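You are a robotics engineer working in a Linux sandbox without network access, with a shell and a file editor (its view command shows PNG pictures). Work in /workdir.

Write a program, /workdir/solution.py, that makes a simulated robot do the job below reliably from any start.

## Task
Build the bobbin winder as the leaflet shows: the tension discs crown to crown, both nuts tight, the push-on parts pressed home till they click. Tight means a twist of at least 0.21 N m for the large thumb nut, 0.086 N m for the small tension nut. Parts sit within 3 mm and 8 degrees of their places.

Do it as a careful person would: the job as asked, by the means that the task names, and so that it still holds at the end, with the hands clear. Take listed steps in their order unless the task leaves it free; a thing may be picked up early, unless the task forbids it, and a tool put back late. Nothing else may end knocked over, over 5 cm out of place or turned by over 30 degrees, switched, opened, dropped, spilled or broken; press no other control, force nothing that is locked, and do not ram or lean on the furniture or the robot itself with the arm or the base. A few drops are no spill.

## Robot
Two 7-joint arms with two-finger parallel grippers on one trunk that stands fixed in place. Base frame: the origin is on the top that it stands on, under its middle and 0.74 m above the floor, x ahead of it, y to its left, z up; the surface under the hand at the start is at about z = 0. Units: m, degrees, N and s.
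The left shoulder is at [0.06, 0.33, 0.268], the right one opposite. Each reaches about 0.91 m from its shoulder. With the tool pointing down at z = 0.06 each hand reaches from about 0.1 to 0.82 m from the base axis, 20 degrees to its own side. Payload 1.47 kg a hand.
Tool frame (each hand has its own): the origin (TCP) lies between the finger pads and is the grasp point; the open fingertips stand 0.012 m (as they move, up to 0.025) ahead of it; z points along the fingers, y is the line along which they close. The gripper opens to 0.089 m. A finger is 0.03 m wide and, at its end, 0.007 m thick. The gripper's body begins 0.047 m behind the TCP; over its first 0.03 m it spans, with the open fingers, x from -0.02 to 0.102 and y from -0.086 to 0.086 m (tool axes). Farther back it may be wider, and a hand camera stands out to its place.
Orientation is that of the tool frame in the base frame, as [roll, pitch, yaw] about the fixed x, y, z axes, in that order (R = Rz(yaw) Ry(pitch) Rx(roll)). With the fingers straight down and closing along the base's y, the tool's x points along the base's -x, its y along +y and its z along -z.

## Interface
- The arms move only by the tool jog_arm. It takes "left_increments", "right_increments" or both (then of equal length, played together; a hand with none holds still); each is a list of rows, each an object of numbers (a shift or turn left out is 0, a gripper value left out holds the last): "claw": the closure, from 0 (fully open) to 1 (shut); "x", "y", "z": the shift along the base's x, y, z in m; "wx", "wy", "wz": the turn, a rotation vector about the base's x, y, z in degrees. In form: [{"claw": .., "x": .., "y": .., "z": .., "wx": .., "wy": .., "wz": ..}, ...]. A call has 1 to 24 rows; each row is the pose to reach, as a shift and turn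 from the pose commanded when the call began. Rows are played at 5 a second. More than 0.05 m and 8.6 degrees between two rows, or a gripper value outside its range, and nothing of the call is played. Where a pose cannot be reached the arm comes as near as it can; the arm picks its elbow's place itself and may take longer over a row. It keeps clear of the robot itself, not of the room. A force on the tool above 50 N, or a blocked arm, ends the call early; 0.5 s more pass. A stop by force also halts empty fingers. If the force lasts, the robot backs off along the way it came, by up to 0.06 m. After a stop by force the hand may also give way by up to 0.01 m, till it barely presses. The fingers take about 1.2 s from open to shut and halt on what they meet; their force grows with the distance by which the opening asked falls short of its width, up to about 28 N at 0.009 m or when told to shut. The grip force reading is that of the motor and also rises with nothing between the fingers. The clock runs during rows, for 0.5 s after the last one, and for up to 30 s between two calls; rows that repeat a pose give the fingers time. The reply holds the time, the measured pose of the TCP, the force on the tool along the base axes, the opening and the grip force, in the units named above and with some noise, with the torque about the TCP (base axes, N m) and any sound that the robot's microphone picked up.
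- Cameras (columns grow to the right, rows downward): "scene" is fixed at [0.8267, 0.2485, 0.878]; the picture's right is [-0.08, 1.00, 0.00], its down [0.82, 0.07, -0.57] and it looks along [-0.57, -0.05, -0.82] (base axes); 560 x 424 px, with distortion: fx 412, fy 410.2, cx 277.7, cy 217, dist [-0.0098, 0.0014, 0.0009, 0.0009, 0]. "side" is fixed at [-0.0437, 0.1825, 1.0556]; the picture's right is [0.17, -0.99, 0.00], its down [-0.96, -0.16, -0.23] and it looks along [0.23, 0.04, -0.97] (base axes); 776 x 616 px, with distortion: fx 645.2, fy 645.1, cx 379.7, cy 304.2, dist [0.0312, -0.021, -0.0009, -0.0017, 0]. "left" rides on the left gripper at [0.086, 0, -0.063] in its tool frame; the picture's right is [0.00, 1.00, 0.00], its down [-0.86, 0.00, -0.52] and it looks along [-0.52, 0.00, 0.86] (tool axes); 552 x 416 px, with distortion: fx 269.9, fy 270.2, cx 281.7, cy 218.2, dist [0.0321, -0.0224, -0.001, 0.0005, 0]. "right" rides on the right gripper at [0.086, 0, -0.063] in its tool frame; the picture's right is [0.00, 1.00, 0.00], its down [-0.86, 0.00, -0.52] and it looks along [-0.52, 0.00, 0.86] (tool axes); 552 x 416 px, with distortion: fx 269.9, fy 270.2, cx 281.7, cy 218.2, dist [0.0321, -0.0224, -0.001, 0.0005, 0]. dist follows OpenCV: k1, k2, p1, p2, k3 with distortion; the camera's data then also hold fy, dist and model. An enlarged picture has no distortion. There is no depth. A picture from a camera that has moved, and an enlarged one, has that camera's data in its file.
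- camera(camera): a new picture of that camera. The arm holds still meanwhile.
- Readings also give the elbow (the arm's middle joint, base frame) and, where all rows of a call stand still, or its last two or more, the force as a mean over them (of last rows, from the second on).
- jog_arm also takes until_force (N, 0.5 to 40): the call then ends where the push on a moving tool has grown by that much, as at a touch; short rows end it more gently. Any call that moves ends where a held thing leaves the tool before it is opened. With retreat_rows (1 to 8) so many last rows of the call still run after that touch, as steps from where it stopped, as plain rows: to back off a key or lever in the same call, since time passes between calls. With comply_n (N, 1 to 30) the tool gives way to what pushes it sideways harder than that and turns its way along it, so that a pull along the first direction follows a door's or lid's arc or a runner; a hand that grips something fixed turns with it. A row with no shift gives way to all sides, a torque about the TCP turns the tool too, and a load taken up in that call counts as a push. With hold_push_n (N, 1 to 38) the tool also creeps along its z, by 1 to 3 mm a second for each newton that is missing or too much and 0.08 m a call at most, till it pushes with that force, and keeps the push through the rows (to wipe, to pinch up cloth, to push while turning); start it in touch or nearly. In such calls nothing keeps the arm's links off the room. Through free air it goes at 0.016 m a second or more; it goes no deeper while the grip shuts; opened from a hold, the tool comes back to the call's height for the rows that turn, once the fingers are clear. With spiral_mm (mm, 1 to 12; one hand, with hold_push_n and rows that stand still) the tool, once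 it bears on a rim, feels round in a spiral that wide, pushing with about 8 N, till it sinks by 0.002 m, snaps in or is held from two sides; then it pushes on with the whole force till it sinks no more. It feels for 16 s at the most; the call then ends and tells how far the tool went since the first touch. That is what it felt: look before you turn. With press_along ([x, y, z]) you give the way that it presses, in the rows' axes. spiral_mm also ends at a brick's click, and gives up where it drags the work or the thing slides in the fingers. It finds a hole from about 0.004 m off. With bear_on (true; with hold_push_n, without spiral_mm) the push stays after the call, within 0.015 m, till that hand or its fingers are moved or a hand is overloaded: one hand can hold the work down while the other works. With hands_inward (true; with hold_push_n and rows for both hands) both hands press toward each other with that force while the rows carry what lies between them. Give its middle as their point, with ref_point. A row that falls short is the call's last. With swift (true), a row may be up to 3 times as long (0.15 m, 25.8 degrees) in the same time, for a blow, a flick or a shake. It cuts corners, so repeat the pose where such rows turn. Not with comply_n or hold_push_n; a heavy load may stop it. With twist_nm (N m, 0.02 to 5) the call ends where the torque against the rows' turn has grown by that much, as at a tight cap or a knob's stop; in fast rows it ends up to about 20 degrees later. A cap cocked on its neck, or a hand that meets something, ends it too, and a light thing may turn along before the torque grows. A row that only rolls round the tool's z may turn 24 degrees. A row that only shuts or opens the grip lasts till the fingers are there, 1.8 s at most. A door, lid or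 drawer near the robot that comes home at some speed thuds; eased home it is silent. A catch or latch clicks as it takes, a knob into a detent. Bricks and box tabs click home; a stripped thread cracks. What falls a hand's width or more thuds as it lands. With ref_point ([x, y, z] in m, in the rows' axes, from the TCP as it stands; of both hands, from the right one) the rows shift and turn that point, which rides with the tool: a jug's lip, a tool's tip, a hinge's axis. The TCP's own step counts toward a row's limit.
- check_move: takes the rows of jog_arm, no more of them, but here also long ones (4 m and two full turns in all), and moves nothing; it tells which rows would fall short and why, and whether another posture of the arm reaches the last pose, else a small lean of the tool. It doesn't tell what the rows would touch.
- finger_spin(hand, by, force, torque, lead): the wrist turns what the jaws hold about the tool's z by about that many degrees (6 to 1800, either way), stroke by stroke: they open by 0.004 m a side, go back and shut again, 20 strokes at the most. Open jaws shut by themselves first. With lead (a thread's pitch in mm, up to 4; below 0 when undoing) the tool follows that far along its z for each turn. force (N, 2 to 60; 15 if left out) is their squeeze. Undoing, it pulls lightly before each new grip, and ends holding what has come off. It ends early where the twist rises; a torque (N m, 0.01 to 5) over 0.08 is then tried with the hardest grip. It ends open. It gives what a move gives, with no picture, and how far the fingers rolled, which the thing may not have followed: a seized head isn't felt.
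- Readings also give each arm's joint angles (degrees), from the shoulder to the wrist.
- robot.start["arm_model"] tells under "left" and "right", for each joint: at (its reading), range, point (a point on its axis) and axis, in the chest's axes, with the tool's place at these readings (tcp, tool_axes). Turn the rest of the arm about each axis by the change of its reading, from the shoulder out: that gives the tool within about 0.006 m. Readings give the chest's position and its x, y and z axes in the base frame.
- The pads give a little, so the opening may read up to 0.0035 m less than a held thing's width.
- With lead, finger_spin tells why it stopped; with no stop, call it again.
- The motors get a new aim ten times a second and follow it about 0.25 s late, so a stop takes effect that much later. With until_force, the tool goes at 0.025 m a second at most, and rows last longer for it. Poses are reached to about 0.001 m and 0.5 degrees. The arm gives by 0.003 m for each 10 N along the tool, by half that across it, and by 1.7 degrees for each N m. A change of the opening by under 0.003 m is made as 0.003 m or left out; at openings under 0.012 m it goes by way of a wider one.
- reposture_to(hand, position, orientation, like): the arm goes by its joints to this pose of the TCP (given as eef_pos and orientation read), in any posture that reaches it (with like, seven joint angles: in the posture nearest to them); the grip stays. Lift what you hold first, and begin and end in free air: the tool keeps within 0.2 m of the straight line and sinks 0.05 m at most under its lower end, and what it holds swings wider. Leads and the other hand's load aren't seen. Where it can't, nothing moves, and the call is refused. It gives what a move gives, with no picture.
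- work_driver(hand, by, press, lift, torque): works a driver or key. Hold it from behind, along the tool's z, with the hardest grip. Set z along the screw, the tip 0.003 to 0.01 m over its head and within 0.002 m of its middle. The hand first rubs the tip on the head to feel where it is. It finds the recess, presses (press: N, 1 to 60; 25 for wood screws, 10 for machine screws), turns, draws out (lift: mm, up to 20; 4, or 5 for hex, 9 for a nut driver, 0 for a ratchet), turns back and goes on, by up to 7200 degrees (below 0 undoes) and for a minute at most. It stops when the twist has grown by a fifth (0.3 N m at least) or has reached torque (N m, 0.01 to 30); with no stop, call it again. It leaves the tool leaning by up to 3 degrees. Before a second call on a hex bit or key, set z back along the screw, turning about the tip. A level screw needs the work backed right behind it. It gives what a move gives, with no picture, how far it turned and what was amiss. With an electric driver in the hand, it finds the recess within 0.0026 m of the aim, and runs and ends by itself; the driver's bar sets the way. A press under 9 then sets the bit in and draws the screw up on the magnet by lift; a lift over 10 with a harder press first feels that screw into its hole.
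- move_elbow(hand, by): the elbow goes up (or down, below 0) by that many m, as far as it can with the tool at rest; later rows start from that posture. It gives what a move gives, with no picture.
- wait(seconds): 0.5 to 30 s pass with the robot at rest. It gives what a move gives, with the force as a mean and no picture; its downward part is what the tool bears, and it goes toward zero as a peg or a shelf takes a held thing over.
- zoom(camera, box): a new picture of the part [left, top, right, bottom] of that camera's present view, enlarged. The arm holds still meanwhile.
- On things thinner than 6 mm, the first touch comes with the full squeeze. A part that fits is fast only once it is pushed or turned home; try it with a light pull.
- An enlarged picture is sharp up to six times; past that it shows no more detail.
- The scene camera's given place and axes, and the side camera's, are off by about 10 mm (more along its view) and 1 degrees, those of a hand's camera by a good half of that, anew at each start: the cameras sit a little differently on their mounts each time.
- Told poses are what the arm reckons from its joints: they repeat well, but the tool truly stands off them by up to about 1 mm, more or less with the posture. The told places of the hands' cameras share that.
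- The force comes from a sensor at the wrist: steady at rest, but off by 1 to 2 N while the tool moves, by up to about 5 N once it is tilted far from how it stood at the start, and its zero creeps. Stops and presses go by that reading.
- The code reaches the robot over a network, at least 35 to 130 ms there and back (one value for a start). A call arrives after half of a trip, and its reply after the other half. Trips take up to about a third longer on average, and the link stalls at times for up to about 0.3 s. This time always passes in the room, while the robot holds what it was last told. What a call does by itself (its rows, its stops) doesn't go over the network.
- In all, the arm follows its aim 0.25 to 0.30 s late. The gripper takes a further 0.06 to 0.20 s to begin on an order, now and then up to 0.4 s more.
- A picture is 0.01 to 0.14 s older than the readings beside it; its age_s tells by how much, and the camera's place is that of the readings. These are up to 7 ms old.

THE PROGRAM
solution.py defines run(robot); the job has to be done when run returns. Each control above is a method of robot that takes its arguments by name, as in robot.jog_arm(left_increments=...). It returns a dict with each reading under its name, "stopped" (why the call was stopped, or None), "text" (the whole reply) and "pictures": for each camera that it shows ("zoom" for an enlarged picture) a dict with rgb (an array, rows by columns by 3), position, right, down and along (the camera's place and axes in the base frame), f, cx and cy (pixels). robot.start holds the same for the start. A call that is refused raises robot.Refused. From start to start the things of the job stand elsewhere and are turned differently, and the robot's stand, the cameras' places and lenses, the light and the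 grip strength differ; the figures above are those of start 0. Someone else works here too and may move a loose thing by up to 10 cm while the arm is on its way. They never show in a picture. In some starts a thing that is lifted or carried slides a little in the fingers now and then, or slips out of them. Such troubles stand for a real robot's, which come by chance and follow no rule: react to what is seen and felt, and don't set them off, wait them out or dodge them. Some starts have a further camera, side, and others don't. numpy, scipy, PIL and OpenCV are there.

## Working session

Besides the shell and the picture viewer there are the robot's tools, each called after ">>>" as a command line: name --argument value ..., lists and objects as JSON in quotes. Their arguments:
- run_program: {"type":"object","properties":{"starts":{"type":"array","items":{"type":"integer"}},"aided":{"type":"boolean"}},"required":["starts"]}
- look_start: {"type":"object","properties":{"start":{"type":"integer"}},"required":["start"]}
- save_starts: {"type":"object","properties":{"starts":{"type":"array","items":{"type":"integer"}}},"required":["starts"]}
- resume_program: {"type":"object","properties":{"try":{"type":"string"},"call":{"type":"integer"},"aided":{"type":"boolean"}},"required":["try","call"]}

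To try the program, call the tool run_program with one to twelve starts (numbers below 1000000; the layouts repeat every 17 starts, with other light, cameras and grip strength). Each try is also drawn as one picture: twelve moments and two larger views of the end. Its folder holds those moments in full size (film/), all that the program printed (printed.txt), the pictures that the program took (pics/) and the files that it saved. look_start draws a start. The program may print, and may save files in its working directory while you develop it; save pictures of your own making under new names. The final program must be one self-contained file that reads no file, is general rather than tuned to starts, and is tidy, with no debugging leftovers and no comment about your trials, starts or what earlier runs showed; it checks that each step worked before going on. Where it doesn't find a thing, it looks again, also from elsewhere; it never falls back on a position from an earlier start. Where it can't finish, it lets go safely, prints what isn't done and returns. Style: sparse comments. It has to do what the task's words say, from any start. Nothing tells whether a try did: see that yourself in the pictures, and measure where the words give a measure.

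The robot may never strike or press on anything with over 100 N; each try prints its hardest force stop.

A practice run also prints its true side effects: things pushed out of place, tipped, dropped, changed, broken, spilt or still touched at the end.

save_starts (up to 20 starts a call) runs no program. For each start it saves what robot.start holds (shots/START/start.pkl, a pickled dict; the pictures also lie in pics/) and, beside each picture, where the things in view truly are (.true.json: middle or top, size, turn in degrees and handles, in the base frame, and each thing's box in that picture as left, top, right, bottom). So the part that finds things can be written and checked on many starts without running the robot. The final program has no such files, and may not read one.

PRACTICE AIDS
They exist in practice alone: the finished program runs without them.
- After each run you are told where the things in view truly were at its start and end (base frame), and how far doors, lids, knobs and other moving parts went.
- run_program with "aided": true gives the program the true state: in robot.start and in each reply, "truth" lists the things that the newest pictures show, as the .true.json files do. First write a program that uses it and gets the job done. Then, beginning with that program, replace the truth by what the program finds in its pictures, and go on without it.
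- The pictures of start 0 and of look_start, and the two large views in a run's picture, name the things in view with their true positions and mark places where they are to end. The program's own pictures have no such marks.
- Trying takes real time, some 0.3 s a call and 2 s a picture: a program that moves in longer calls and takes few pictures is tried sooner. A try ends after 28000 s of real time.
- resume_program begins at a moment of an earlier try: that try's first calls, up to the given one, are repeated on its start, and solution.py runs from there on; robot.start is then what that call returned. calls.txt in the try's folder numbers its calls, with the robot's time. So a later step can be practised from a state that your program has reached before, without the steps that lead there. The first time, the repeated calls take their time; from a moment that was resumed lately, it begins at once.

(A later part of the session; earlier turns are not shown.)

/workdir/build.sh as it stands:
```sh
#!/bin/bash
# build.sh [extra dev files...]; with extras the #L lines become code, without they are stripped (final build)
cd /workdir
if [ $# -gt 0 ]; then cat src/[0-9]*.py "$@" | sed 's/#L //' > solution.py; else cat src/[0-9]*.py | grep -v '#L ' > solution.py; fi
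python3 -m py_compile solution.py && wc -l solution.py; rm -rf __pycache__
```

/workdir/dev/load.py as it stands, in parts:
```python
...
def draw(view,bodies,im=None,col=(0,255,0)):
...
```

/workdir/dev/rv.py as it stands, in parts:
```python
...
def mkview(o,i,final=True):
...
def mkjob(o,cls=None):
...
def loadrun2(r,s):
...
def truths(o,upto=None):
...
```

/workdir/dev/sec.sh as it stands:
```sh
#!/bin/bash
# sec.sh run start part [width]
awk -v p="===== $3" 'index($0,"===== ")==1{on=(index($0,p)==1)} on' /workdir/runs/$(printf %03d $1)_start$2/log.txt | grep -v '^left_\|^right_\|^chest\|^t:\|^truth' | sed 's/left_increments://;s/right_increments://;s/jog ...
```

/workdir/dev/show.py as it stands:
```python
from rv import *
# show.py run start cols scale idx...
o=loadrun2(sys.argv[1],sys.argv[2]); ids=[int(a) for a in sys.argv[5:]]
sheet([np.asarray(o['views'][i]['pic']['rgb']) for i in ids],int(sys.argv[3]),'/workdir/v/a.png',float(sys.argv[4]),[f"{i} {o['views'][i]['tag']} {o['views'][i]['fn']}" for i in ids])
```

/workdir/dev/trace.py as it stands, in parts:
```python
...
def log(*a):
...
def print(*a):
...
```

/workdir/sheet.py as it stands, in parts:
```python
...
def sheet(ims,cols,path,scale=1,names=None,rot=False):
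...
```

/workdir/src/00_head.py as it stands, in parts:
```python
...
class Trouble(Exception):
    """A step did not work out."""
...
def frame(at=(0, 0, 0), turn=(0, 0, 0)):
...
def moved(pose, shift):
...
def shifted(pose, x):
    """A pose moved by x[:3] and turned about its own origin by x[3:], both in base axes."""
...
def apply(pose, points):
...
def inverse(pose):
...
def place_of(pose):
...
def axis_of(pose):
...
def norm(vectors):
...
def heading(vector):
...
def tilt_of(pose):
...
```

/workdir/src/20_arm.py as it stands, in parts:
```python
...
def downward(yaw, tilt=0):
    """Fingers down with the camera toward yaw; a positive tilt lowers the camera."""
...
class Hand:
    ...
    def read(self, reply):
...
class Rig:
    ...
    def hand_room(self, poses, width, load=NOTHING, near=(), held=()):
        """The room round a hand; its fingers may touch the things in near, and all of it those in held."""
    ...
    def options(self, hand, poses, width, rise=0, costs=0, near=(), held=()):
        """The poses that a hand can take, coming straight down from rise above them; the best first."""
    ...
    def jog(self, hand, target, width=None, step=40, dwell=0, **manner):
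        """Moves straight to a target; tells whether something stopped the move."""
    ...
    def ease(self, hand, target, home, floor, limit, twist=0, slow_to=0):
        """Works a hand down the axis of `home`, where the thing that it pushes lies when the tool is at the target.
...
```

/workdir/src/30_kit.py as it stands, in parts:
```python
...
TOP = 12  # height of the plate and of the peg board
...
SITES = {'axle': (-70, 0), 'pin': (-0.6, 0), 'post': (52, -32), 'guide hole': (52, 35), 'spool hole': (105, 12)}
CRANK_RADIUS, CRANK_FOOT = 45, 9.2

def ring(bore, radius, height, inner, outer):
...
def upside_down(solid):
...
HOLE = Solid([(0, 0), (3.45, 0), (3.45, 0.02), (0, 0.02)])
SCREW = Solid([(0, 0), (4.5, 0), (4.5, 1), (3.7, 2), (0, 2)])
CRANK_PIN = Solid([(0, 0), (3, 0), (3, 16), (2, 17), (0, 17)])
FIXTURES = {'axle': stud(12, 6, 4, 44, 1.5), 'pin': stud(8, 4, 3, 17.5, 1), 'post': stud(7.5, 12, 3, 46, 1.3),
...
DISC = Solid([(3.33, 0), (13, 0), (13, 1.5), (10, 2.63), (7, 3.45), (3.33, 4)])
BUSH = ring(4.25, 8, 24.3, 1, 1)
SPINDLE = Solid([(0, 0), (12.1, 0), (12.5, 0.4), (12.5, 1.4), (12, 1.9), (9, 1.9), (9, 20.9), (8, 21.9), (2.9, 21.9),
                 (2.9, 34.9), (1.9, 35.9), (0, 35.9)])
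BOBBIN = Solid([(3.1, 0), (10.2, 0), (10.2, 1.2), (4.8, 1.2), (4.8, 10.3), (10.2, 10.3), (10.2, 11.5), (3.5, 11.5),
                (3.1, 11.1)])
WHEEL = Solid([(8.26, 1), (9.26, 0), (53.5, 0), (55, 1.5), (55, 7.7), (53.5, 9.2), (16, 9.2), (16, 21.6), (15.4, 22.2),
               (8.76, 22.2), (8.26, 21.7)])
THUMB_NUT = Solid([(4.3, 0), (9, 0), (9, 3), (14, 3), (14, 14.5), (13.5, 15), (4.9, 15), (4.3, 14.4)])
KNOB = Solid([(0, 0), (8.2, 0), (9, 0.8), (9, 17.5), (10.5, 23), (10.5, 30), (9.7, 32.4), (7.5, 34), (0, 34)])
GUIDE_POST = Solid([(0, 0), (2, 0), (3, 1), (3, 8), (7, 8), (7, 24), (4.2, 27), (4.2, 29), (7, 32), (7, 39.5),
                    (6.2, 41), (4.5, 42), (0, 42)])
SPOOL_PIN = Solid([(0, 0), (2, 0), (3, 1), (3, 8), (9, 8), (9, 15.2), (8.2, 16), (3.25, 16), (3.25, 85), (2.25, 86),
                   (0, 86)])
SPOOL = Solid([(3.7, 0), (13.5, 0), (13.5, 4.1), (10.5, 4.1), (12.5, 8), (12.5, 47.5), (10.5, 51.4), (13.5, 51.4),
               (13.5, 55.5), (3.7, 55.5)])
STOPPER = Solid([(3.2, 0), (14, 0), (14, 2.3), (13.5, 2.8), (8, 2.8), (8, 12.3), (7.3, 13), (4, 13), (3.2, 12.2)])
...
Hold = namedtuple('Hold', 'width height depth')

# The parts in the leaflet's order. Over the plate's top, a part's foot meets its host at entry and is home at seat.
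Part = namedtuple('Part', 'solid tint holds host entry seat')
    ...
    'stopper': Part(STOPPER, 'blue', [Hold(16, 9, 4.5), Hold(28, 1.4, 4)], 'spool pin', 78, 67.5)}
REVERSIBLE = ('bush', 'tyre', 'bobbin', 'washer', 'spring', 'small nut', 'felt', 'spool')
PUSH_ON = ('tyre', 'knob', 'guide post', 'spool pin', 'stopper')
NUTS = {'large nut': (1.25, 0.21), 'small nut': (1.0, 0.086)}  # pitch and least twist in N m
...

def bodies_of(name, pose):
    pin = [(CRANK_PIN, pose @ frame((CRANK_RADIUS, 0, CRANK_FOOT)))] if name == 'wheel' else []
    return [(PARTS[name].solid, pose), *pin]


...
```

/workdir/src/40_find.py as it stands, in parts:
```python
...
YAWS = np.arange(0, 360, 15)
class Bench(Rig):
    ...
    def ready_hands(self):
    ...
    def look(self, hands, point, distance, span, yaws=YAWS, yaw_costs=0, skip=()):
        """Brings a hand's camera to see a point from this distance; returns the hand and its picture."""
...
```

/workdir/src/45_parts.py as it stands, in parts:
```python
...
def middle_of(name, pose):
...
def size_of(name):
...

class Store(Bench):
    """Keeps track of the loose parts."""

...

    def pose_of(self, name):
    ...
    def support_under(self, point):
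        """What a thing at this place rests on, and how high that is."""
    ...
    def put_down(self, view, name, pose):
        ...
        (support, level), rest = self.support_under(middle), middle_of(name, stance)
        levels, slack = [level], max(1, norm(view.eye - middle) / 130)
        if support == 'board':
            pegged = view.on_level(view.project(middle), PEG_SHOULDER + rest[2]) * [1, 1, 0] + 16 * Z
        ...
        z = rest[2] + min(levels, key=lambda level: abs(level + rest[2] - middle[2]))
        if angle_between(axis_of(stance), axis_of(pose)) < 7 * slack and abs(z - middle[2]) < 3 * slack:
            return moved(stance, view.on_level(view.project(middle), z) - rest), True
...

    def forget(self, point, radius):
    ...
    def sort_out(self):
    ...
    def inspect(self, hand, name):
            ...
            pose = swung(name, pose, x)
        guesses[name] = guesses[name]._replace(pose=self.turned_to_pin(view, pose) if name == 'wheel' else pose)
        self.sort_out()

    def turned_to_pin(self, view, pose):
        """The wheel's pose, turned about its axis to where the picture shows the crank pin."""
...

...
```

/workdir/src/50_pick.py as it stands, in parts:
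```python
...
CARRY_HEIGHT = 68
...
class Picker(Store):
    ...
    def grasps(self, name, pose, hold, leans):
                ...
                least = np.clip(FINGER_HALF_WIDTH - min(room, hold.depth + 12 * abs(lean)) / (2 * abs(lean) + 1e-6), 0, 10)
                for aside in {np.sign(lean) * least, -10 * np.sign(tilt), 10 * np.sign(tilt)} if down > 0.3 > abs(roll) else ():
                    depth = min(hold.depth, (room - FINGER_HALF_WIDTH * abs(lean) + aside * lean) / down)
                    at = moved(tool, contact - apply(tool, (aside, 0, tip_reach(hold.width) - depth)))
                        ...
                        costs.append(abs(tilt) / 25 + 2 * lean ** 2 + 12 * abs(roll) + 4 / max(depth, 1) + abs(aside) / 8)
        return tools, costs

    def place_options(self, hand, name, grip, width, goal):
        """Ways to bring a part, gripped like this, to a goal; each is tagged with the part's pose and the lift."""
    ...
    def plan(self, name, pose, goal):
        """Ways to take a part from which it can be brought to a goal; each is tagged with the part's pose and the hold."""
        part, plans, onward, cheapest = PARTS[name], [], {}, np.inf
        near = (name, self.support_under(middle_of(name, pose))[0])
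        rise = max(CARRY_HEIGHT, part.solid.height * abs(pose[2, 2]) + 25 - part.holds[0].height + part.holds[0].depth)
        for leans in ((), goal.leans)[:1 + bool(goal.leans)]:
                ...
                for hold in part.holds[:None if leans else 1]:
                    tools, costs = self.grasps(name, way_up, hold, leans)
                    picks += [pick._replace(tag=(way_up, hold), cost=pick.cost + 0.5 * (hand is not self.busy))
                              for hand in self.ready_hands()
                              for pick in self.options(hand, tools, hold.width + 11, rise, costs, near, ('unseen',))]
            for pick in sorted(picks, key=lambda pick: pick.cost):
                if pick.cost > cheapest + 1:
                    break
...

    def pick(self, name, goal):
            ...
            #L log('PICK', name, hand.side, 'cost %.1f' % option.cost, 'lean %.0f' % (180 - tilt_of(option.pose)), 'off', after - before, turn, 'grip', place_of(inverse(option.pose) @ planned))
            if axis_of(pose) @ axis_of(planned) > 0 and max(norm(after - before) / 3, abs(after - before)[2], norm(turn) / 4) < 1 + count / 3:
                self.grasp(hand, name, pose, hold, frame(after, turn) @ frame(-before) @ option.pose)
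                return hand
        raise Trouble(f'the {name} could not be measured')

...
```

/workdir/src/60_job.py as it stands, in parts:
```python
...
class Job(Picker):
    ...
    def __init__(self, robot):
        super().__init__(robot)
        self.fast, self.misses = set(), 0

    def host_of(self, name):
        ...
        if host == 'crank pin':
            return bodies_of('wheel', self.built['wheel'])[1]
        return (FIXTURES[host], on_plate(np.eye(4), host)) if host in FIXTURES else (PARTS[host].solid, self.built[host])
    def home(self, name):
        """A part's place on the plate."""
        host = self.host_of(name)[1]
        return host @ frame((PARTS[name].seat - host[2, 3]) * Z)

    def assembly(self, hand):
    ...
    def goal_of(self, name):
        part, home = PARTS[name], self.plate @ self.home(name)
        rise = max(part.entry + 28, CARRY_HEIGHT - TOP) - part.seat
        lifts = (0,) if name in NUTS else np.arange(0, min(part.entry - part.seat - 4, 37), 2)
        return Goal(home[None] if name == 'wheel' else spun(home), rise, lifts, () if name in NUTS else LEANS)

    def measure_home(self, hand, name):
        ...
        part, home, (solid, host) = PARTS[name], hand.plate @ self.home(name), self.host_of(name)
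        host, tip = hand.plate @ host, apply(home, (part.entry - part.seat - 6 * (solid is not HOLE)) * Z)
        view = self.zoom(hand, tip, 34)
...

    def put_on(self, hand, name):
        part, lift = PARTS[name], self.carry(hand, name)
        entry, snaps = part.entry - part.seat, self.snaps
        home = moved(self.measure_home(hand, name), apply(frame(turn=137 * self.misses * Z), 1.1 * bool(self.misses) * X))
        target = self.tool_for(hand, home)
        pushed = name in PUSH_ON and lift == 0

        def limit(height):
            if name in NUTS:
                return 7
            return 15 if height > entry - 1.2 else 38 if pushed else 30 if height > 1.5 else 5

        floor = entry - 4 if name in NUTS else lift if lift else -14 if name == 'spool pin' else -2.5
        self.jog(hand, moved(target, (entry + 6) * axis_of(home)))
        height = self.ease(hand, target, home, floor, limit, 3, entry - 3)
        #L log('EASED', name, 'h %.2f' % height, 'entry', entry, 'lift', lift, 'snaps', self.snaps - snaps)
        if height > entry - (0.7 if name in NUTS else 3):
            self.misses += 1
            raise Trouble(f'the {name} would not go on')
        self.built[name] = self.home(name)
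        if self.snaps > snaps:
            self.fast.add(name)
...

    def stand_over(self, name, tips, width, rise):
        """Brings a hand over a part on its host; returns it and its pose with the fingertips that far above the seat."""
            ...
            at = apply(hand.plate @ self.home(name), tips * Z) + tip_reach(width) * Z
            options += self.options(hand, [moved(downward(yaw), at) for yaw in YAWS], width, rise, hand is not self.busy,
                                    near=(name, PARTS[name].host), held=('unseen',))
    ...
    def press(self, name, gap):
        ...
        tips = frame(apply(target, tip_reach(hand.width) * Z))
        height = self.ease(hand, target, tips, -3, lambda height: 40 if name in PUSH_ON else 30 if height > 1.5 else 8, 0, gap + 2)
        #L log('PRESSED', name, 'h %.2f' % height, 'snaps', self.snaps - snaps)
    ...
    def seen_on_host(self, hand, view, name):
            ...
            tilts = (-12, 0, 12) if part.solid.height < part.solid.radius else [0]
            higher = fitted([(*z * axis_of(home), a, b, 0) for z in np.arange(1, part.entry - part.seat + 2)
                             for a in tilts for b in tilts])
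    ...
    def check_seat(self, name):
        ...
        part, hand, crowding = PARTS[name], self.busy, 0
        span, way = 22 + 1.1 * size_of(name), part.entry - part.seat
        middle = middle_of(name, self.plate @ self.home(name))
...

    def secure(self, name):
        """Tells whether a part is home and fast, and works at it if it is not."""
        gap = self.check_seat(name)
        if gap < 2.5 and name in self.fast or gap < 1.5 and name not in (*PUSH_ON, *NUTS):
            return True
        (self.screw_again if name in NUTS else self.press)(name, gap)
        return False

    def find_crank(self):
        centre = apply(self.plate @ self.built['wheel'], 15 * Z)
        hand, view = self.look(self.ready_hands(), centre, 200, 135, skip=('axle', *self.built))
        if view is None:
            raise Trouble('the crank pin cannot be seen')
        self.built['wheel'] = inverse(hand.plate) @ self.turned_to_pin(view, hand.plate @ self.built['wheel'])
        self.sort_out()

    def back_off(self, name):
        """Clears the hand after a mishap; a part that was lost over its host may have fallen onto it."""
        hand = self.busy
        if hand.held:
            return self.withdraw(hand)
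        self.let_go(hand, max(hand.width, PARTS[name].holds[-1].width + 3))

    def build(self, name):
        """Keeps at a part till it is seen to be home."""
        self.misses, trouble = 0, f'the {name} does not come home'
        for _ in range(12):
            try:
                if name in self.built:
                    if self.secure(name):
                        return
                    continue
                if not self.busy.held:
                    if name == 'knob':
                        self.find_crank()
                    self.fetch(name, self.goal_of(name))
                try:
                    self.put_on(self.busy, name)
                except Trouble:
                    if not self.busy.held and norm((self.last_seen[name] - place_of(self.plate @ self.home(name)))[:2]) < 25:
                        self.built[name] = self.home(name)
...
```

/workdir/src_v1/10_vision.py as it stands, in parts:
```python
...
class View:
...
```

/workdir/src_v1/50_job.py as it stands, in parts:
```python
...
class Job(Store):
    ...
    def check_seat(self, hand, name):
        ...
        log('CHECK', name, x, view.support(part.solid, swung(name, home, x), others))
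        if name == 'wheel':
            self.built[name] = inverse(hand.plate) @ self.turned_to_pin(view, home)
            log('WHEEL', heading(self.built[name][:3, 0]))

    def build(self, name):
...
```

View /workdir/v/a.png

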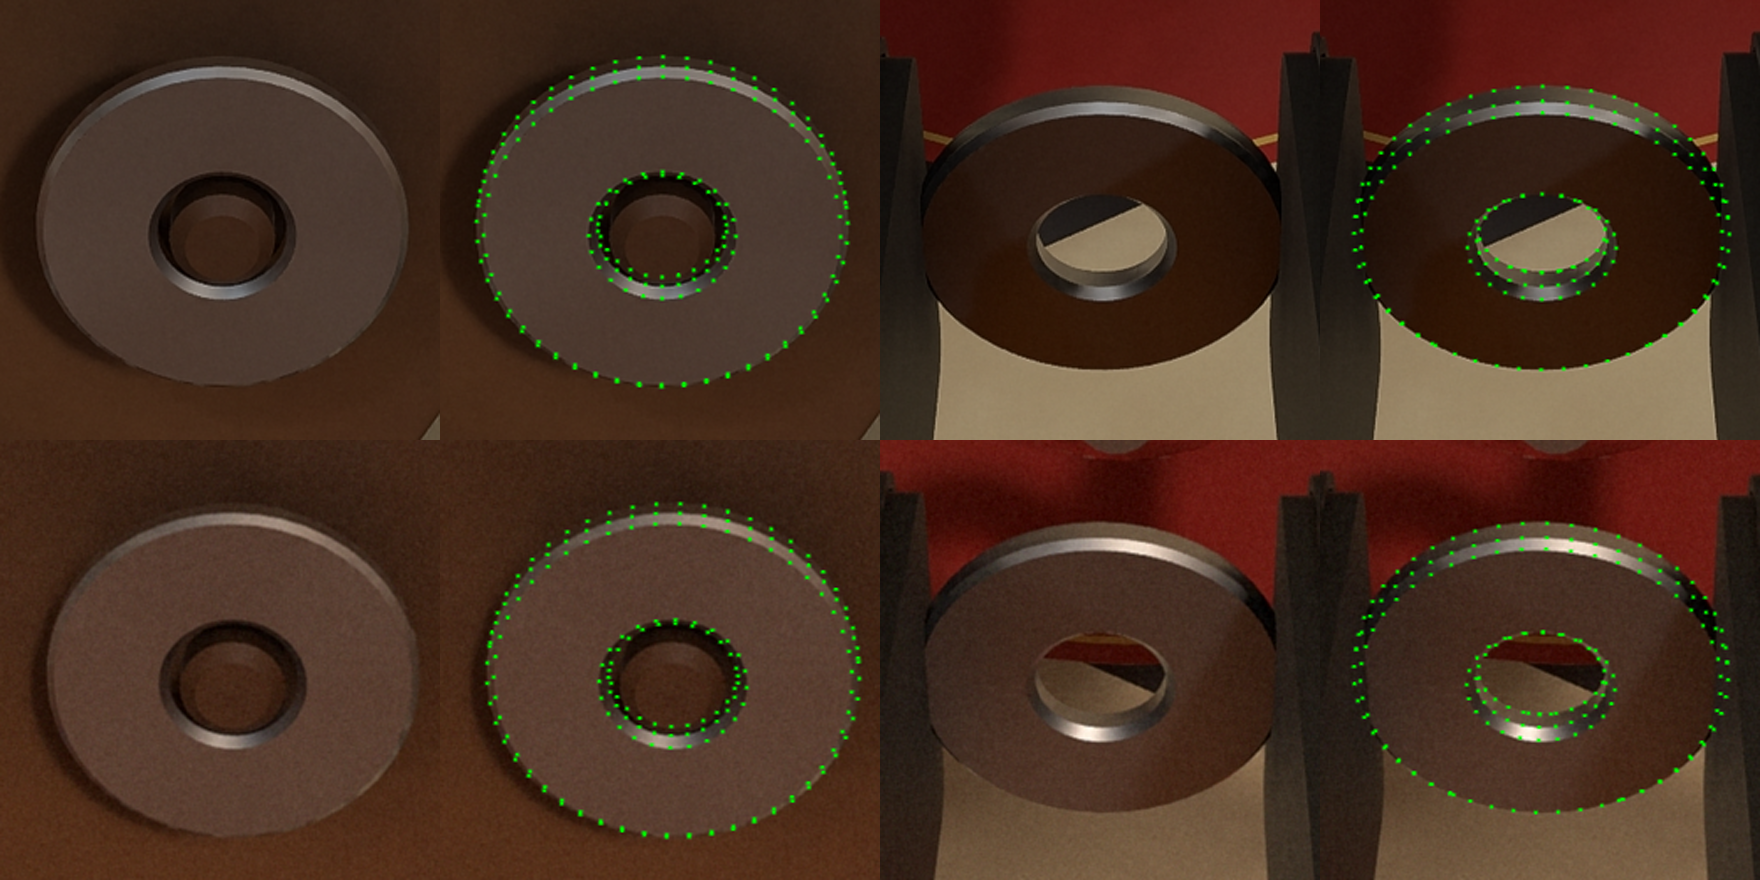

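```bash
cd /workdir/dev && dev=1; ../dev/sec.sh 17 2 spindle 200 | grep -v ' wait ' | head -12; cat > t_s.py <<'EOF'
from rv import *
o=loadrun2(17,2); j=mkjob(o,Job)
ids=[i for i,e in enumerate(o['views']) if e['tag']=='spindle' and e['fn'] in('inspect','measure_grip')]
for i in ids[:3]:
    e=o['views'][i]; print(i,e['fn'],place_of(e['tool']),heading(e['tool'][:3,0]), 'in plate',apply(inverse(j.plate),place_of(e['tool'])),heading(e['tool'][:3,0])-heading(j.plate[:3,0]))
    if 'spindle' in e['loose']: print(apply(inverse(j.plate),place_of(e['loose']['spindle'])))
print(place_of(j.plate),[place_of(h.plate) for h in j.hands if h.plate is not None])
EOF
python3 t_s.py; python3 show.py 17 2 3 1 $(python3 - <<'EOF'
from rv import *
o=loadrun2(17,2)
print(*[i for i,e in enumerate(o['views']) if e['tag']=='spindle' and e['fn'] in('inspect','measure_grip')][:3])
EOF
)
```

```text
===== spindle 172.7 19.771206473
 [175.2] reposture_to hand:left like:[4, -13, 0, 155, 0, 39, -101] -> [393.4 308.2 100.7] w23.9 F [ 0. 0.2 -0.1] dq 1.0 | 
 [176.5] jog 2r:claw=0.67 -> [393.4 308.1 100.7] w28.9 F [ 0.1 0.1 -0.2] | 
 view 81 left at [394. 308. 11.] 61.49
 seen [394. 308. 11.] [('spindle', 72, 0.6, 0, [396.0, 307.4, 11.2])]
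PICK spindle left cost 4.5 lean 0 off [ 2.48 -0.35 -0. ] [ 0. 0. -0.] grip [ 0. 0. 32.3]
 [178.5] jog 1r:x=2.48 y=-0.35 z=-31.10 wx=0.00 wy=0.00 -> [395.8 307.3 69.3] w28.9 F [ 0. -0.1 -0.2] | 
 [181.2] jog 9r:z=-33.90 until_force:4 -> [396.2 307.3 36.7] w28.9 F [0.2 0.3 0.5] stopped in row 9 (left hand): the force on the tool changed by as much as was asked; the c | 
 [182.0] jog 1r:z=0.67 -> [396.2 307.3 37.5] w28.9 F [ 0.1 0. -0.1] | 
PRINT MISHAP 182.0 the fingers missed the spindle
 [183.2] jog 2r:claw=0.59 -> [396.1 307.4 37.5] w36.9 F [ 0. 0.2 -0.3] | 
 [184.2] jog 2r:z=62.93 -> [395.5 307.4 99.4] w36.9 F [ 0. 0.2 -0.5] | 
81 inspect [393.4 308.1 100.8] -105.10000000000001 in plate [-145.46  -57.65   89.02] 30.932734575230214
[-145.27  -57.29  -11.78]
93 inspect [395.9 307.4 100.1] -120.2 in plate [-146.78  -55.42   88.32] 15.83273457523022
[-146.45  -55.07  -11.78]
94 measure_grip [392.2 310.1  32.2] -119.79999999999998 in plate [-145.99  -59.93   20.42] 16.23273457523024
[328.73 165.62  11.78] [array([328.19, 166.33,  11.55]), array([328.73, 165.62,  11.78])]
```

View /workdir/v/a.png

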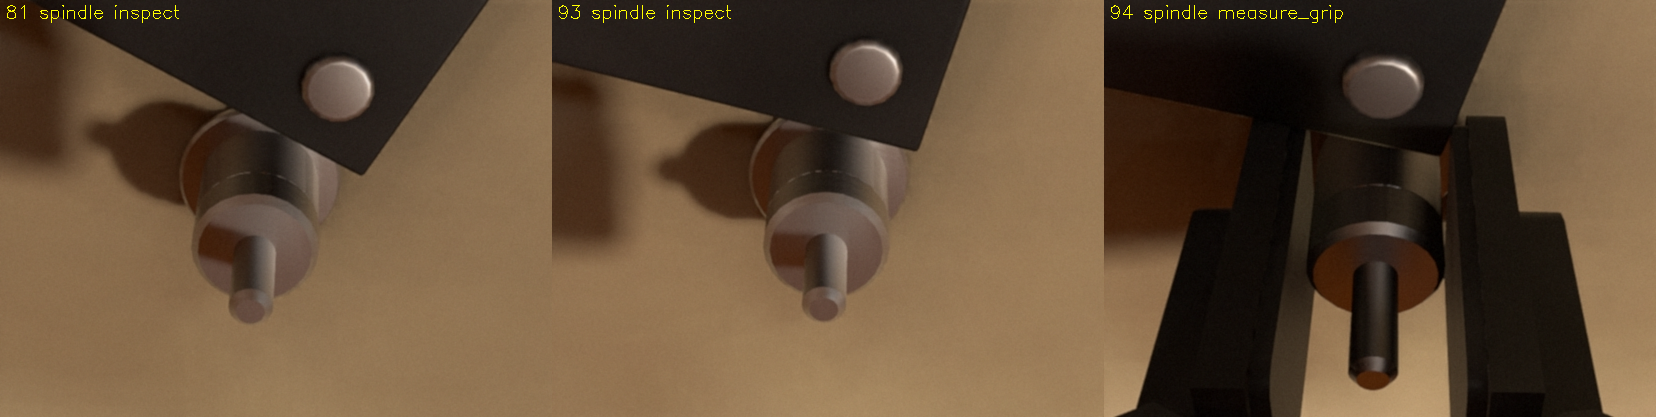

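```bash
cd /workdir
python3 - <<'EOF'
import re
def sub(path, old, new, count=1):
    s=open(path).read(); assert s.count(old)>=1, (path, old)
    if count==1: assert s.count(old)==1, (path, old, s.count(old))
    open(path,'w').write(s.replace(old,new))
K='src/30_kit.py'
sub(K,"CRANK_RADIUS, CRANK_FOOT = 45, 9.2","CRANK_RADIUS, CRANK_FOOT = 42, 9.2")
sub(K,"(3, 16), (2, 17), (0, 17)])","(3, 15.4), (2, 16.4), (0, 16.4)])")
s=open(K).read()
a=s.index("# The parts in the leaflet's order."); b=s.index("REVERSIBLE =")
s=s[:a]+'''# The parts in the leaflet's order. Each slides a way along its host, till its foot is seat above the host's foot.
Part = namedtuple('Part', 'solid tint holds host way seat')
PARTS = {
    'bush': Part(BUSH, 'brass', [Hold(16, 17, 8)], 'axle', 38, 6),
    'spindle': Part(SPINDLE, 'steel', [Hold(18, 17, 10)], 'pin', 13.5, 4),
    'tyre': Part(ring(9.17, 14, 8, 1, 1.6), 'black', [Hold(28, 4, 3)], 'spindle', 19.9, 2),
    'bobbin': Part(BOBBIN, 'steel', [Hold(20.4, 6, 6)], 'spindle', 13.9, 22),
    'wheel': Part(WHEEL, 'red', [Hold(32, 17, 5.5)], 'bush', 24.3, 0),
    'washer': Part(ring(4.34, 12.5, 2.4, 0.6, 0.5), 'steel', [Hold(25, 1.2, 4)], 'axle', 13.7, 30.3),
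    'large nut': Part(THUMB_NUT, 'brass', [Hold(28, 9, 5)], 'axle', 11.3, 32.7),
    'knob': Part(KNOB, 'wood', [Hold(21, 26, 8)], 'crank pin', 16.4, 0),
    'lower disc': Part(DISC, 'steel', [Hold(26, 0.8, 4)], 'post', 34, 12),
    'upper disc': Part(upside_down(DISC), 'steel', [Hold(26, 3.2, 4)], 'post', 30, 16),
    'spring': Part(ring(4.8, 6.3, 14.2, 0.5, 0.5), 'black', [Hold(12.6, 9, 6)], 'post', 26, 20),
    'small nut': Part(ring(3.3, 10.4, 12, 0.6, 0.5), 'black', [Hold(20.8, 7, 4.5)], 'post', 12, 34),
    'guide post': Part(GUIDE_POST, 'white', [Hold(14, 35, 16)], 'guide hole', 8, -8),
    'spool pin': Part(SPOOL_PIN, 'steel', [Hold(6.5, 44, 16)], 'spool hole', 8, -8),
    'felt': Part(ring(3.9, 16, 4, 0.7, 0.5), 'red', [Hold(32, 2, 4)], 'spool pin', 70, 16),
    'spool': Part(SPOOL, 'green', [Hold(27, 52, 12)], 'spool pin', 66, 20),
    'stopper': Part(STOPPER, 'blue', [Hold(16, 9, 4.5), Hold(28, 1.4, 4)], 'spool pin', 10.5, 75.5)}
'''+s[b:]
s=s.replace('''def bodies_of(name, pose):
    pin = [(CRANK_PIN, pose @ frame((CRANK_RADIUS, 0, CRANK_FOOT)))] if name == 'wheel' else []
    return [(PARTS[name].solid, pose), *pin]
''','''def crank_of(wheel, angle=0):
    return wheel @ frame(turn=angle * Z) @ frame((CRANK_RADIUS, 0, CRANK_FOOT))


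def bodies_of(name, pose):
    return [(PARTS[name].solid, pose)] + [(CRANK_PIN, crank_of(pose))] * (name == 'wheel')
''')
open(K,'w').write(s)

P='src/45_parts.py'
s=open(P).read()
a=s.index("    def turned_to_pin(")
s=s[:a].rstrip('\n')+'\n'
s=s.replace('''        guesses[name] = guesses[name]._replace(pose=self.turned_to_pin(view, pose) if name == 'wheel' else pose)
''','''        if name == 'wheel':
            pose = pose @ frame(turn=crank_angle(view, pose, CRANK_PIN)[1] * Z)
        guesses[name] = guesses[name]._replace(pose=pose)
''')
s=s.replace('''class Store(Bench):''','''def crank_angle(view, wheel, solid, lifts=(0,)):
    """How well a body shows at the crank's place on the wheel, and how far round that is from the wheel's x."""
    def body(x):
        return solid, crank_of(wheel, x[0]) @ frame(x[1] * Z)

    others = [(WHEEL, wheel)]
    x = max(((angle, lift) for angle in np.arange(-180, 180, 1.5) for lift in lifts),
            key=lambda x: np.prod(view.support(*body(x), others, 0.7)))
    x = fit(lambda x: [(view, *body(x))], x, [2, 0.3 * len(lifts)], [1.2, 0.7], others)
    #L log('   crank', solid is KNOB, x, view.support(*body(x), others, 0.4))
    return view.support(*body(x), others, 0.4)[0], x[0]


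class Store(Bench):''')
s=s.replace('''        levels, slack = [level], max(1, norm(view.eye - middle) / 130)
''','''        levels, slack, on_peg = [level], max(1, norm(view.eye - middle) / 130), False
''')
s=s.replace("abs(z - middle[2]) < 3 * slack:","abs(z - middle[2]) < (3 + 3 * on_peg) * slack:")
open(P,'w').write(s)

C='src/50_pick.py'
sub(C,'''                for aside in {np.sign(lean) * least, -10 * np.sign(tilt), 10 * np.sign(tilt)} if down > 0.3 > abs(roll) else ():
''','''                asides = {np.sign(lean) * least, *((-9, 9) if leans or tilt else ())}
                for aside in asides if down > 0.3 > abs(roll) else ():
''')
sub(C,'''        near = (name, self.support_under(middle_of(name, pose))[0])
        rise''','''        rise''')
sub(C,'''                    tools, costs = self.grasps(name, way_up, hold, leans)
''','''                    tools, costs = self.grasps(name, way_up, hold, leans)
                    costs = costs + 12 * np.exp(-self.grasp_room(name, pose, hold, tools).clip(-5) / 0.8)
''')
sub(C,'''                              for pick in self.options(hand, tools, hold.width + 11, rise, costs, near, ('unseen',))]
''','''                              for pick in self.options(hand, tools, hold.width + 11, rise, costs, near, ('unseen',))
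                              if pick.cost < 40]
''')
sub(C,'''        part, plans, onward, cheapest = PARTS[name], [], {}, np.inf
''','''        part, plans, onward, cheapest = PARTS[name], [], {}, np.inf
        near = (name, self.support_under(middle_of(name, pose))[0])
''')
sub(C,'''        return tools, costs

''','''        return np.reshape(tools, (-1, 4, 4)), np.array(costs)

    def grasp_room(self, name, pose, hold, tools):
        """The room round the fingers while they close on a part."""
        near = (name, self.support_under(middle_of(name, pose))[0])
        return np.minimum(*(self.hand_room(tools, hold.width + more, near=near, held=('unseen',)) for more in (0, 11)))

''')
sub(C,'''            if axis_of(pose) @ axis_of(planned) > 0 and max(norm(after - before) / 3, abs(after - before)[2], norm(turn) / 4) < 1 + count / 3:
                self.grasp(hand, name, pose, hold, frame(after, turn) @ frame(-before) @ option.pose)
''','''            target = frame(after, turn) @ frame(-before) @ option.pose
            change = max(norm(after - before) / 3, abs(after - before)[2], norm(turn) / 4)
            if (axis_of(pose) @ axis_of(planned) > 0 and change < 1 + count / 3
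                    and self.grasp_room(name, pose, hold, target[None])[0] > 1 - count / 2):
                self.grasp(hand, name, pose, hold, target)
''')

J='src/60_job.py'
sub(J,"            return bodies_of('wheel', self.built['wheel'])[1]","            return CRANK_PIN, crank_of(self.built['wheel'])")
sub(J,'''        host = self.host_of(name)[1]
        return host @ frame((PARTS[name].seat - host[2, 3]) * Z)
''','''        return self.host_of(name)[1] @ frame(PARTS[name].seat * Z)
''')
sub(J,'''        rise = max(part.entry + 28, CARRY_HEIGHT - TOP) - part.seat
        lifts = (0,) if name in NUTS else np.arange(0, min(part.entry - part.seat - 4, 37), 2)
''','''        rise = max(part.way + 28, CARRY_HEIGHT - home[2, 3])
        lifts = (0,) if name in NUTS else np.arange(0, min(part.way - 4, 37), 2)
''')
sub(J,"(part.entry - part.seat - 6 * (solid is not HOLE))","(part.way - 6 * (solid is not HOLE))")
s=open(J).read()
a=s.index("    def put_on("); b=s.index("        self.built[name] = self.home(name)\n        if self.snaps")
s=s[:a]+'''    def put_on(self, hand, name):
        lift, way, snaps = self.carry(hand, name), PARTS[name].way, self.snaps
        aside = apply(frame(turn=137 * self.misses * Z), 1.1 * bool(self.misses) * X)
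        home = moved(self.measure_home(hand, name), aside)
        target = self.tool_for(hand, home)

        def limit(height):
            if name in (*NUTS, 'knob'):
                return 7
            return 15 if height > way - 1.2 else 38 if name in PUSH_ON and not lift else 30 if height > 1.5 else 5

        floor = way - 4 if name in NUTS else lift if lift else -14 if name == 'spool pin' else -2.5
        self.jog(hand, moved(target, (way + 6) * axis_of(home)))
        height = self.ease(hand, target, home, floor, limit, 3, way - 3)
        #L log('EASED', name, 'h %.2f' % height, 'way', way, 'lift', lift, 'snaps', self.snaps - snaps)
        if height > way - (0.7 if name in NUTS else 3):
            self.misses += 1
            raise Trouble(f'the {name} would not go on')
'''+s[b:]
s=s.replace('''    def stand_over(self, name, tips, width, rise):''','''    def stand_over(self, name, tips, width, rise, yaws=YAWS):''')
s=s.replace("[moved(downward(yaw), at) for yaw in YAWS], width, rise","[moved(downward(yaw), at) for yaw in yaws], width, rise")
s=s.replace("self.ease(hand, target, tips, -3, lambda","self.ease(hand, target, tips, -6, lambda")
s=s.replace("np.arange(1, part.entry - part.seat + 2)","np.arange(1, part.way + 2)")
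s=s.replace("span, way = 22 + 1.1 * size_of(name), part.entry - part.seat","span, way = 22 + 1.1 * size_of(name), part.way")
a=s.index("    def secure("); b=s.index("    def back_off(")
s=s[:a]+'''    def secure(self, name):
        """Tells whether a part is home and fast, and works at it if it is not."""
        gap = self.check_seat(name)
        if gap > (2.5 if name in self.fast else 1.5) or name in (*PUSH_ON, *NUTS) and name not in self.fast:
            (self.screw_again if name in NUTS else self.press)(name, gap)
        elif name == 'knob' and abs(heading(self.built['wheel'][:, 0])) > 2.5 + self.turns / 2:
            self.turn_wheel()
        else:
            return True
        return False

    def find_crank(self):
        """Sees how the wheel stands, by its crank pin or by the knob on that."""
        centre = apply(self.plate @ self.built['wheel'], 20 * Z)
        toward = heading(self.plate[:3, :3] @ self.built['wheel'][:3, 0])
        hand, view = self.look(self.ready_hands(), centre, 200, 140, skip=('axle', *self.built),
                               yaw_costs=self.random.uniform(0, 1.5, len(YAWS)) - np.cos(np.radians(YAWS - toward)))
        if view is None:
            raise Trouble('the wheel cannot be seen')
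        wheel = hand.plate @ self.built['wheel']
        others = [body for body in self.assembly(hand) if body[0] is not WHEEL]
        wheel = shifted(wheel, fit(lambda x: [(view, WHEEL, shifted(wheel, x))], np.zeros(6), [1, 1, 0.5, 2, 2, 0.1],
                                   [2.5, 1.5, 0.7, 0.4], others))
        bare, capped = crank_angle(view, wheel, CRANK_PIN), crank_angle(view, wheel, KNOB, (0, 3, 6, 9, 12))
        share, angle = max(bare, capped)
        #L log('WHEEL', place_of(inverse(hand.plate) @ wheel), tilt_of(wheel), bare, capped, heading((inverse(hand.plate) @ wheel)[:, 0]) + angle)
        if share > 0.55:
            self.built['wheel'] = inverse(hand.plate) @ wheel @ frame(turn=angle * Z)
            if capped > bare:
                self.built['knob'] = self.home('knob')
                self.forget(middle_of('knob', self.pose_of('knob')), 14)
        self.sort_out()

    def turn_wheel(self):
        """Leads the knob between the open jaws toward the spindle, where the leaflet shows it."""
        self.turns += 1
        angle, slack = heading(self.built['wheel'][:, 0]), 3
        yaws = heading(self.plate[:, 0]) + angle + np.array([0, 180])
        hand, target = self.stand_over('knob', 25, 2 * (KNOB.radius + slack), 35, yaws)
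        axle = place_of(hand.plate @ self.built['wheel'])
        turn = -np.clip(angle, -40, 40) - np.sign(angle) * np.degrees(slack / CRANK_RADIUS)
        if not self.jog(hand, target, step=4, until_force=4):
            self.jog(hand, frame(axle, turn * Z) @ frame(-axle) @ target, step=3, dwell=1, until_force=25)
        self.let_go(hand, hand.width)

'''+s[b:]
s=s.replace("self.fast, self.misses = set(), 0","self.fast, self.misses, self.turns = set(), 0, 0")
s=s.replace('''            try:
                if name in self.built:
''','''            try:
                if name == 'knob' and not self.busy.held:
                    self.find_crank()
                if name in self.built:
''')
s=s.replace('''                    if name == 'knob':
                        self.find_crank()
                    self.fetch''','''                    self.fetch''')
open(J,'w').write(s)
EOF
grep -n "entry\|\.seat\|turned_to_pin" src/*.py; ./build.sh dev/trace.py
```

```text
src/40_find.py:151:        score, base = max(found, key=lambda entry: entry[0].max())
src/45_parts.py:133:        tries.sort(key=lambda entry: -entry[0])
src/60_job.py:21:        return self.host_of(name)[1] @ frame(PARTS[name].seat * Z)
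2029 solution.py
```

```bash
cd /workdir/dev && cat > t_c.py <<'EOF'
from rv import *
for s in range(4):
    o=loadrun2(17,s); j=mkjob(o,Job)
    for i,e in enumerate(o['views']):
        if e['tag']=='knob' and e['fn']=='look' and e['span']==135:
            t=time.time()
            view=mkview(o,i); hand=j.hands[e['side']=='right']; j.built=dict(e['built']); j.built.pop('knob',None)
            wheel=hand.plate@j.built['wheel']
            others=[b for b in j.assembly(hand) if b[0] is not WHEEL]
            x=fit(lambda x:[(view,WHEEL,shifted(wheel,x))],np.zeros(6),[1,1,.5,2,2,.1],[2.5,1.5,.7,.4],others); wheel=shifted(wheel,x)
            b,c=crank_angle(view,wheel,CRANK_PIN),crank_angle(view,wheel,KNOB,(0,3,6,9,12))
            T=truths(o,i+1); h0=heading(wheel[:,0])
            print(s,i,x,'bare %.2f %.1f capped %.2f %.1f'%(b[0],b[1]+h0,c[0],c[1]+h0),'true',T['wheel']['yaw'],T['wheel']['tilt'],'knob',T['knob']['centre'],T['knob']['tilt'],'%.1fs'%(time.time()-t))
EOF
python3 t_c.py
```

```text
0 106 [ 0.3  -0.03  0.42 -0.02  0.18  0.  ] bare 0.86 -123.7 capped 0.32 -107.5 true -124.0 0 knob [0.495, 0.156, 0.01] 86 1.5s
0 116 [ 0.4   0.27  1.02  2.22 -1.2   0.  ] bare 0.48 -122.7 capped 0.20 -108.9 true -123.0 3 knob [0.344, 0.174, 0.054] 36 1.5s
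1 96 [-0.85  0.11  0.62 -0.13  0.06 -0.  ] bare 0.79 -135.1 capped 0.25 -108.4 true -135.0 0 knob [0.324, 0.49, 0.01] 86 1.5s
1 106 [-0.66  0.84  0.54 -0.03  0.16 -0.  ] bare 0.67 -131.2 capped 0.29 -109.0 true -131.0 0 knob [0.24, 0.195, 0.01] 86 1.5s
1 132 [-0.75  0.65  0.57 -0.01 -0.08 -0.  ] bare 0.80 -134.5 capped 0.36 -140.0 true -134.0 0 knob [0.369, 0.175, 0.038] 86 1.5s
1 154 [-0.76  0.23  0.52 -0.09  0.1   0.  ] bare 0.29 -115.9 capped 0.28 -124.9 true -136.0 0 knob [0.343, 0.177, 0.054] 39 1.4s
2 135 [ 0.3   0.42 -0.28 -1.36 -1.03 -0.  ] bare 0.49 -127.3 capped 0.29 -127.3 true -132.0 1 knob [0.458, 0.26, 0.01] 86 1.4s
2 145 [-0.84  0.89 -0.33  0.12 -2.8  -0.  ] bare 0.30 -118.6 capped 0.28 -65.1 true -131.0 3 knob [0.341, 0.18, 0.053] 37 1.4s
3 105 [-1.06  0.12  0.61  0.12  0.15 -0.  ] bare 0.56 -88.4 capped 0.28 -9.1 true -90.0 0 knob [0.174, 0.341, 0.01] 86 1.5s
3 115 [-1.06  0.25  1.18  2.65 -0.27 -0.  ] bare 0.27 -55.4 capped 0.73 -91.1 true -90.0 3 knob [0.315, 0.227, 0.045] 3 1.4s
3 144 [-0.64 -0.   -0.4   0.73 -2.05  0.  ] bare 0.78 -89.6 capped 0.32 -6.5 true -90.0 3 knob [0.337, 0.232, 0.044] 3 1.4s
3 164 [-0.94  0.03  1.13  2.44 -0.13  0.  ] bare 0.29 -116.0 capped 0.80 -90.2 true -90.0 3 knob [0.314, 0.227, 0.045] 3 1.4s
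```

```bash
cd /workdir/dev && cat > t_c2.py <<'EOF'
from rv import *
ims=[]
for s,i in ((2,135),(3,105)):
    o=loadrun2(17,s); j=mkjob(o,Job); e=o['views'][i]
    view=mkview(o,i); hand=j.hands[e['side']=='right']; j.built=dict(e['built']); j.built.pop('knob',None)
    wheel=hand.plate@j.built['wheel']
    others=[b for b in j.assembly(hand) if b[0] is not WHEEL]
    x=fit(lambda x:[(view,WHEEL,shifted(wheel,x))],np.zeros(6),[1,1,.5,2,2,.1],[2.5,1.5,.7,.4],others); wheel=shifted(wheel,x)
    b=crank_angle(view,wheel,CRANK_PIN); print(view.support(WHEEL,wheel,others), heading(wheel[:,0]), b,truths(o,i+1)['wheel'])
    ims+=[view.rgb.astype(np.uint8),draw(view,[(WHEEL,wheel),(CRANK_PIN,crank_of(wheel,b[1]))]+[q for q in others if q[0] is not CRANK_PIN])]
sheet(ims,2,'/workdir/v/a.png',1.6)
EOF
python3 t_c2.py
```

```text
(0.49000534043988364, 630.0908504485319) -135.89860228608842 (0.4915421287157326, np.float64(8.611060629533771)) {'name': 'drive wheel', 'centre': [0.378, 0.216, 0.031], 'size': [0.11, 0.11, 0.026], 'yaw': -132.0, 'tilt': 1, 'foot_top_z': [0.017, 0.045]}
(0.886392172363033, 629.9268610287319) -90.28535879194371 (0.5558258498063422, np.float64(1.87951820988981)) {'name': 'drive wheel', 'centre': [0.315, 0.27, 0.031], 'size': [0.11, 0.11, 0.026], 'yaw': -90.0, 'tilt': 0, 'foot_top_z': [0.018, 0.044]}
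```

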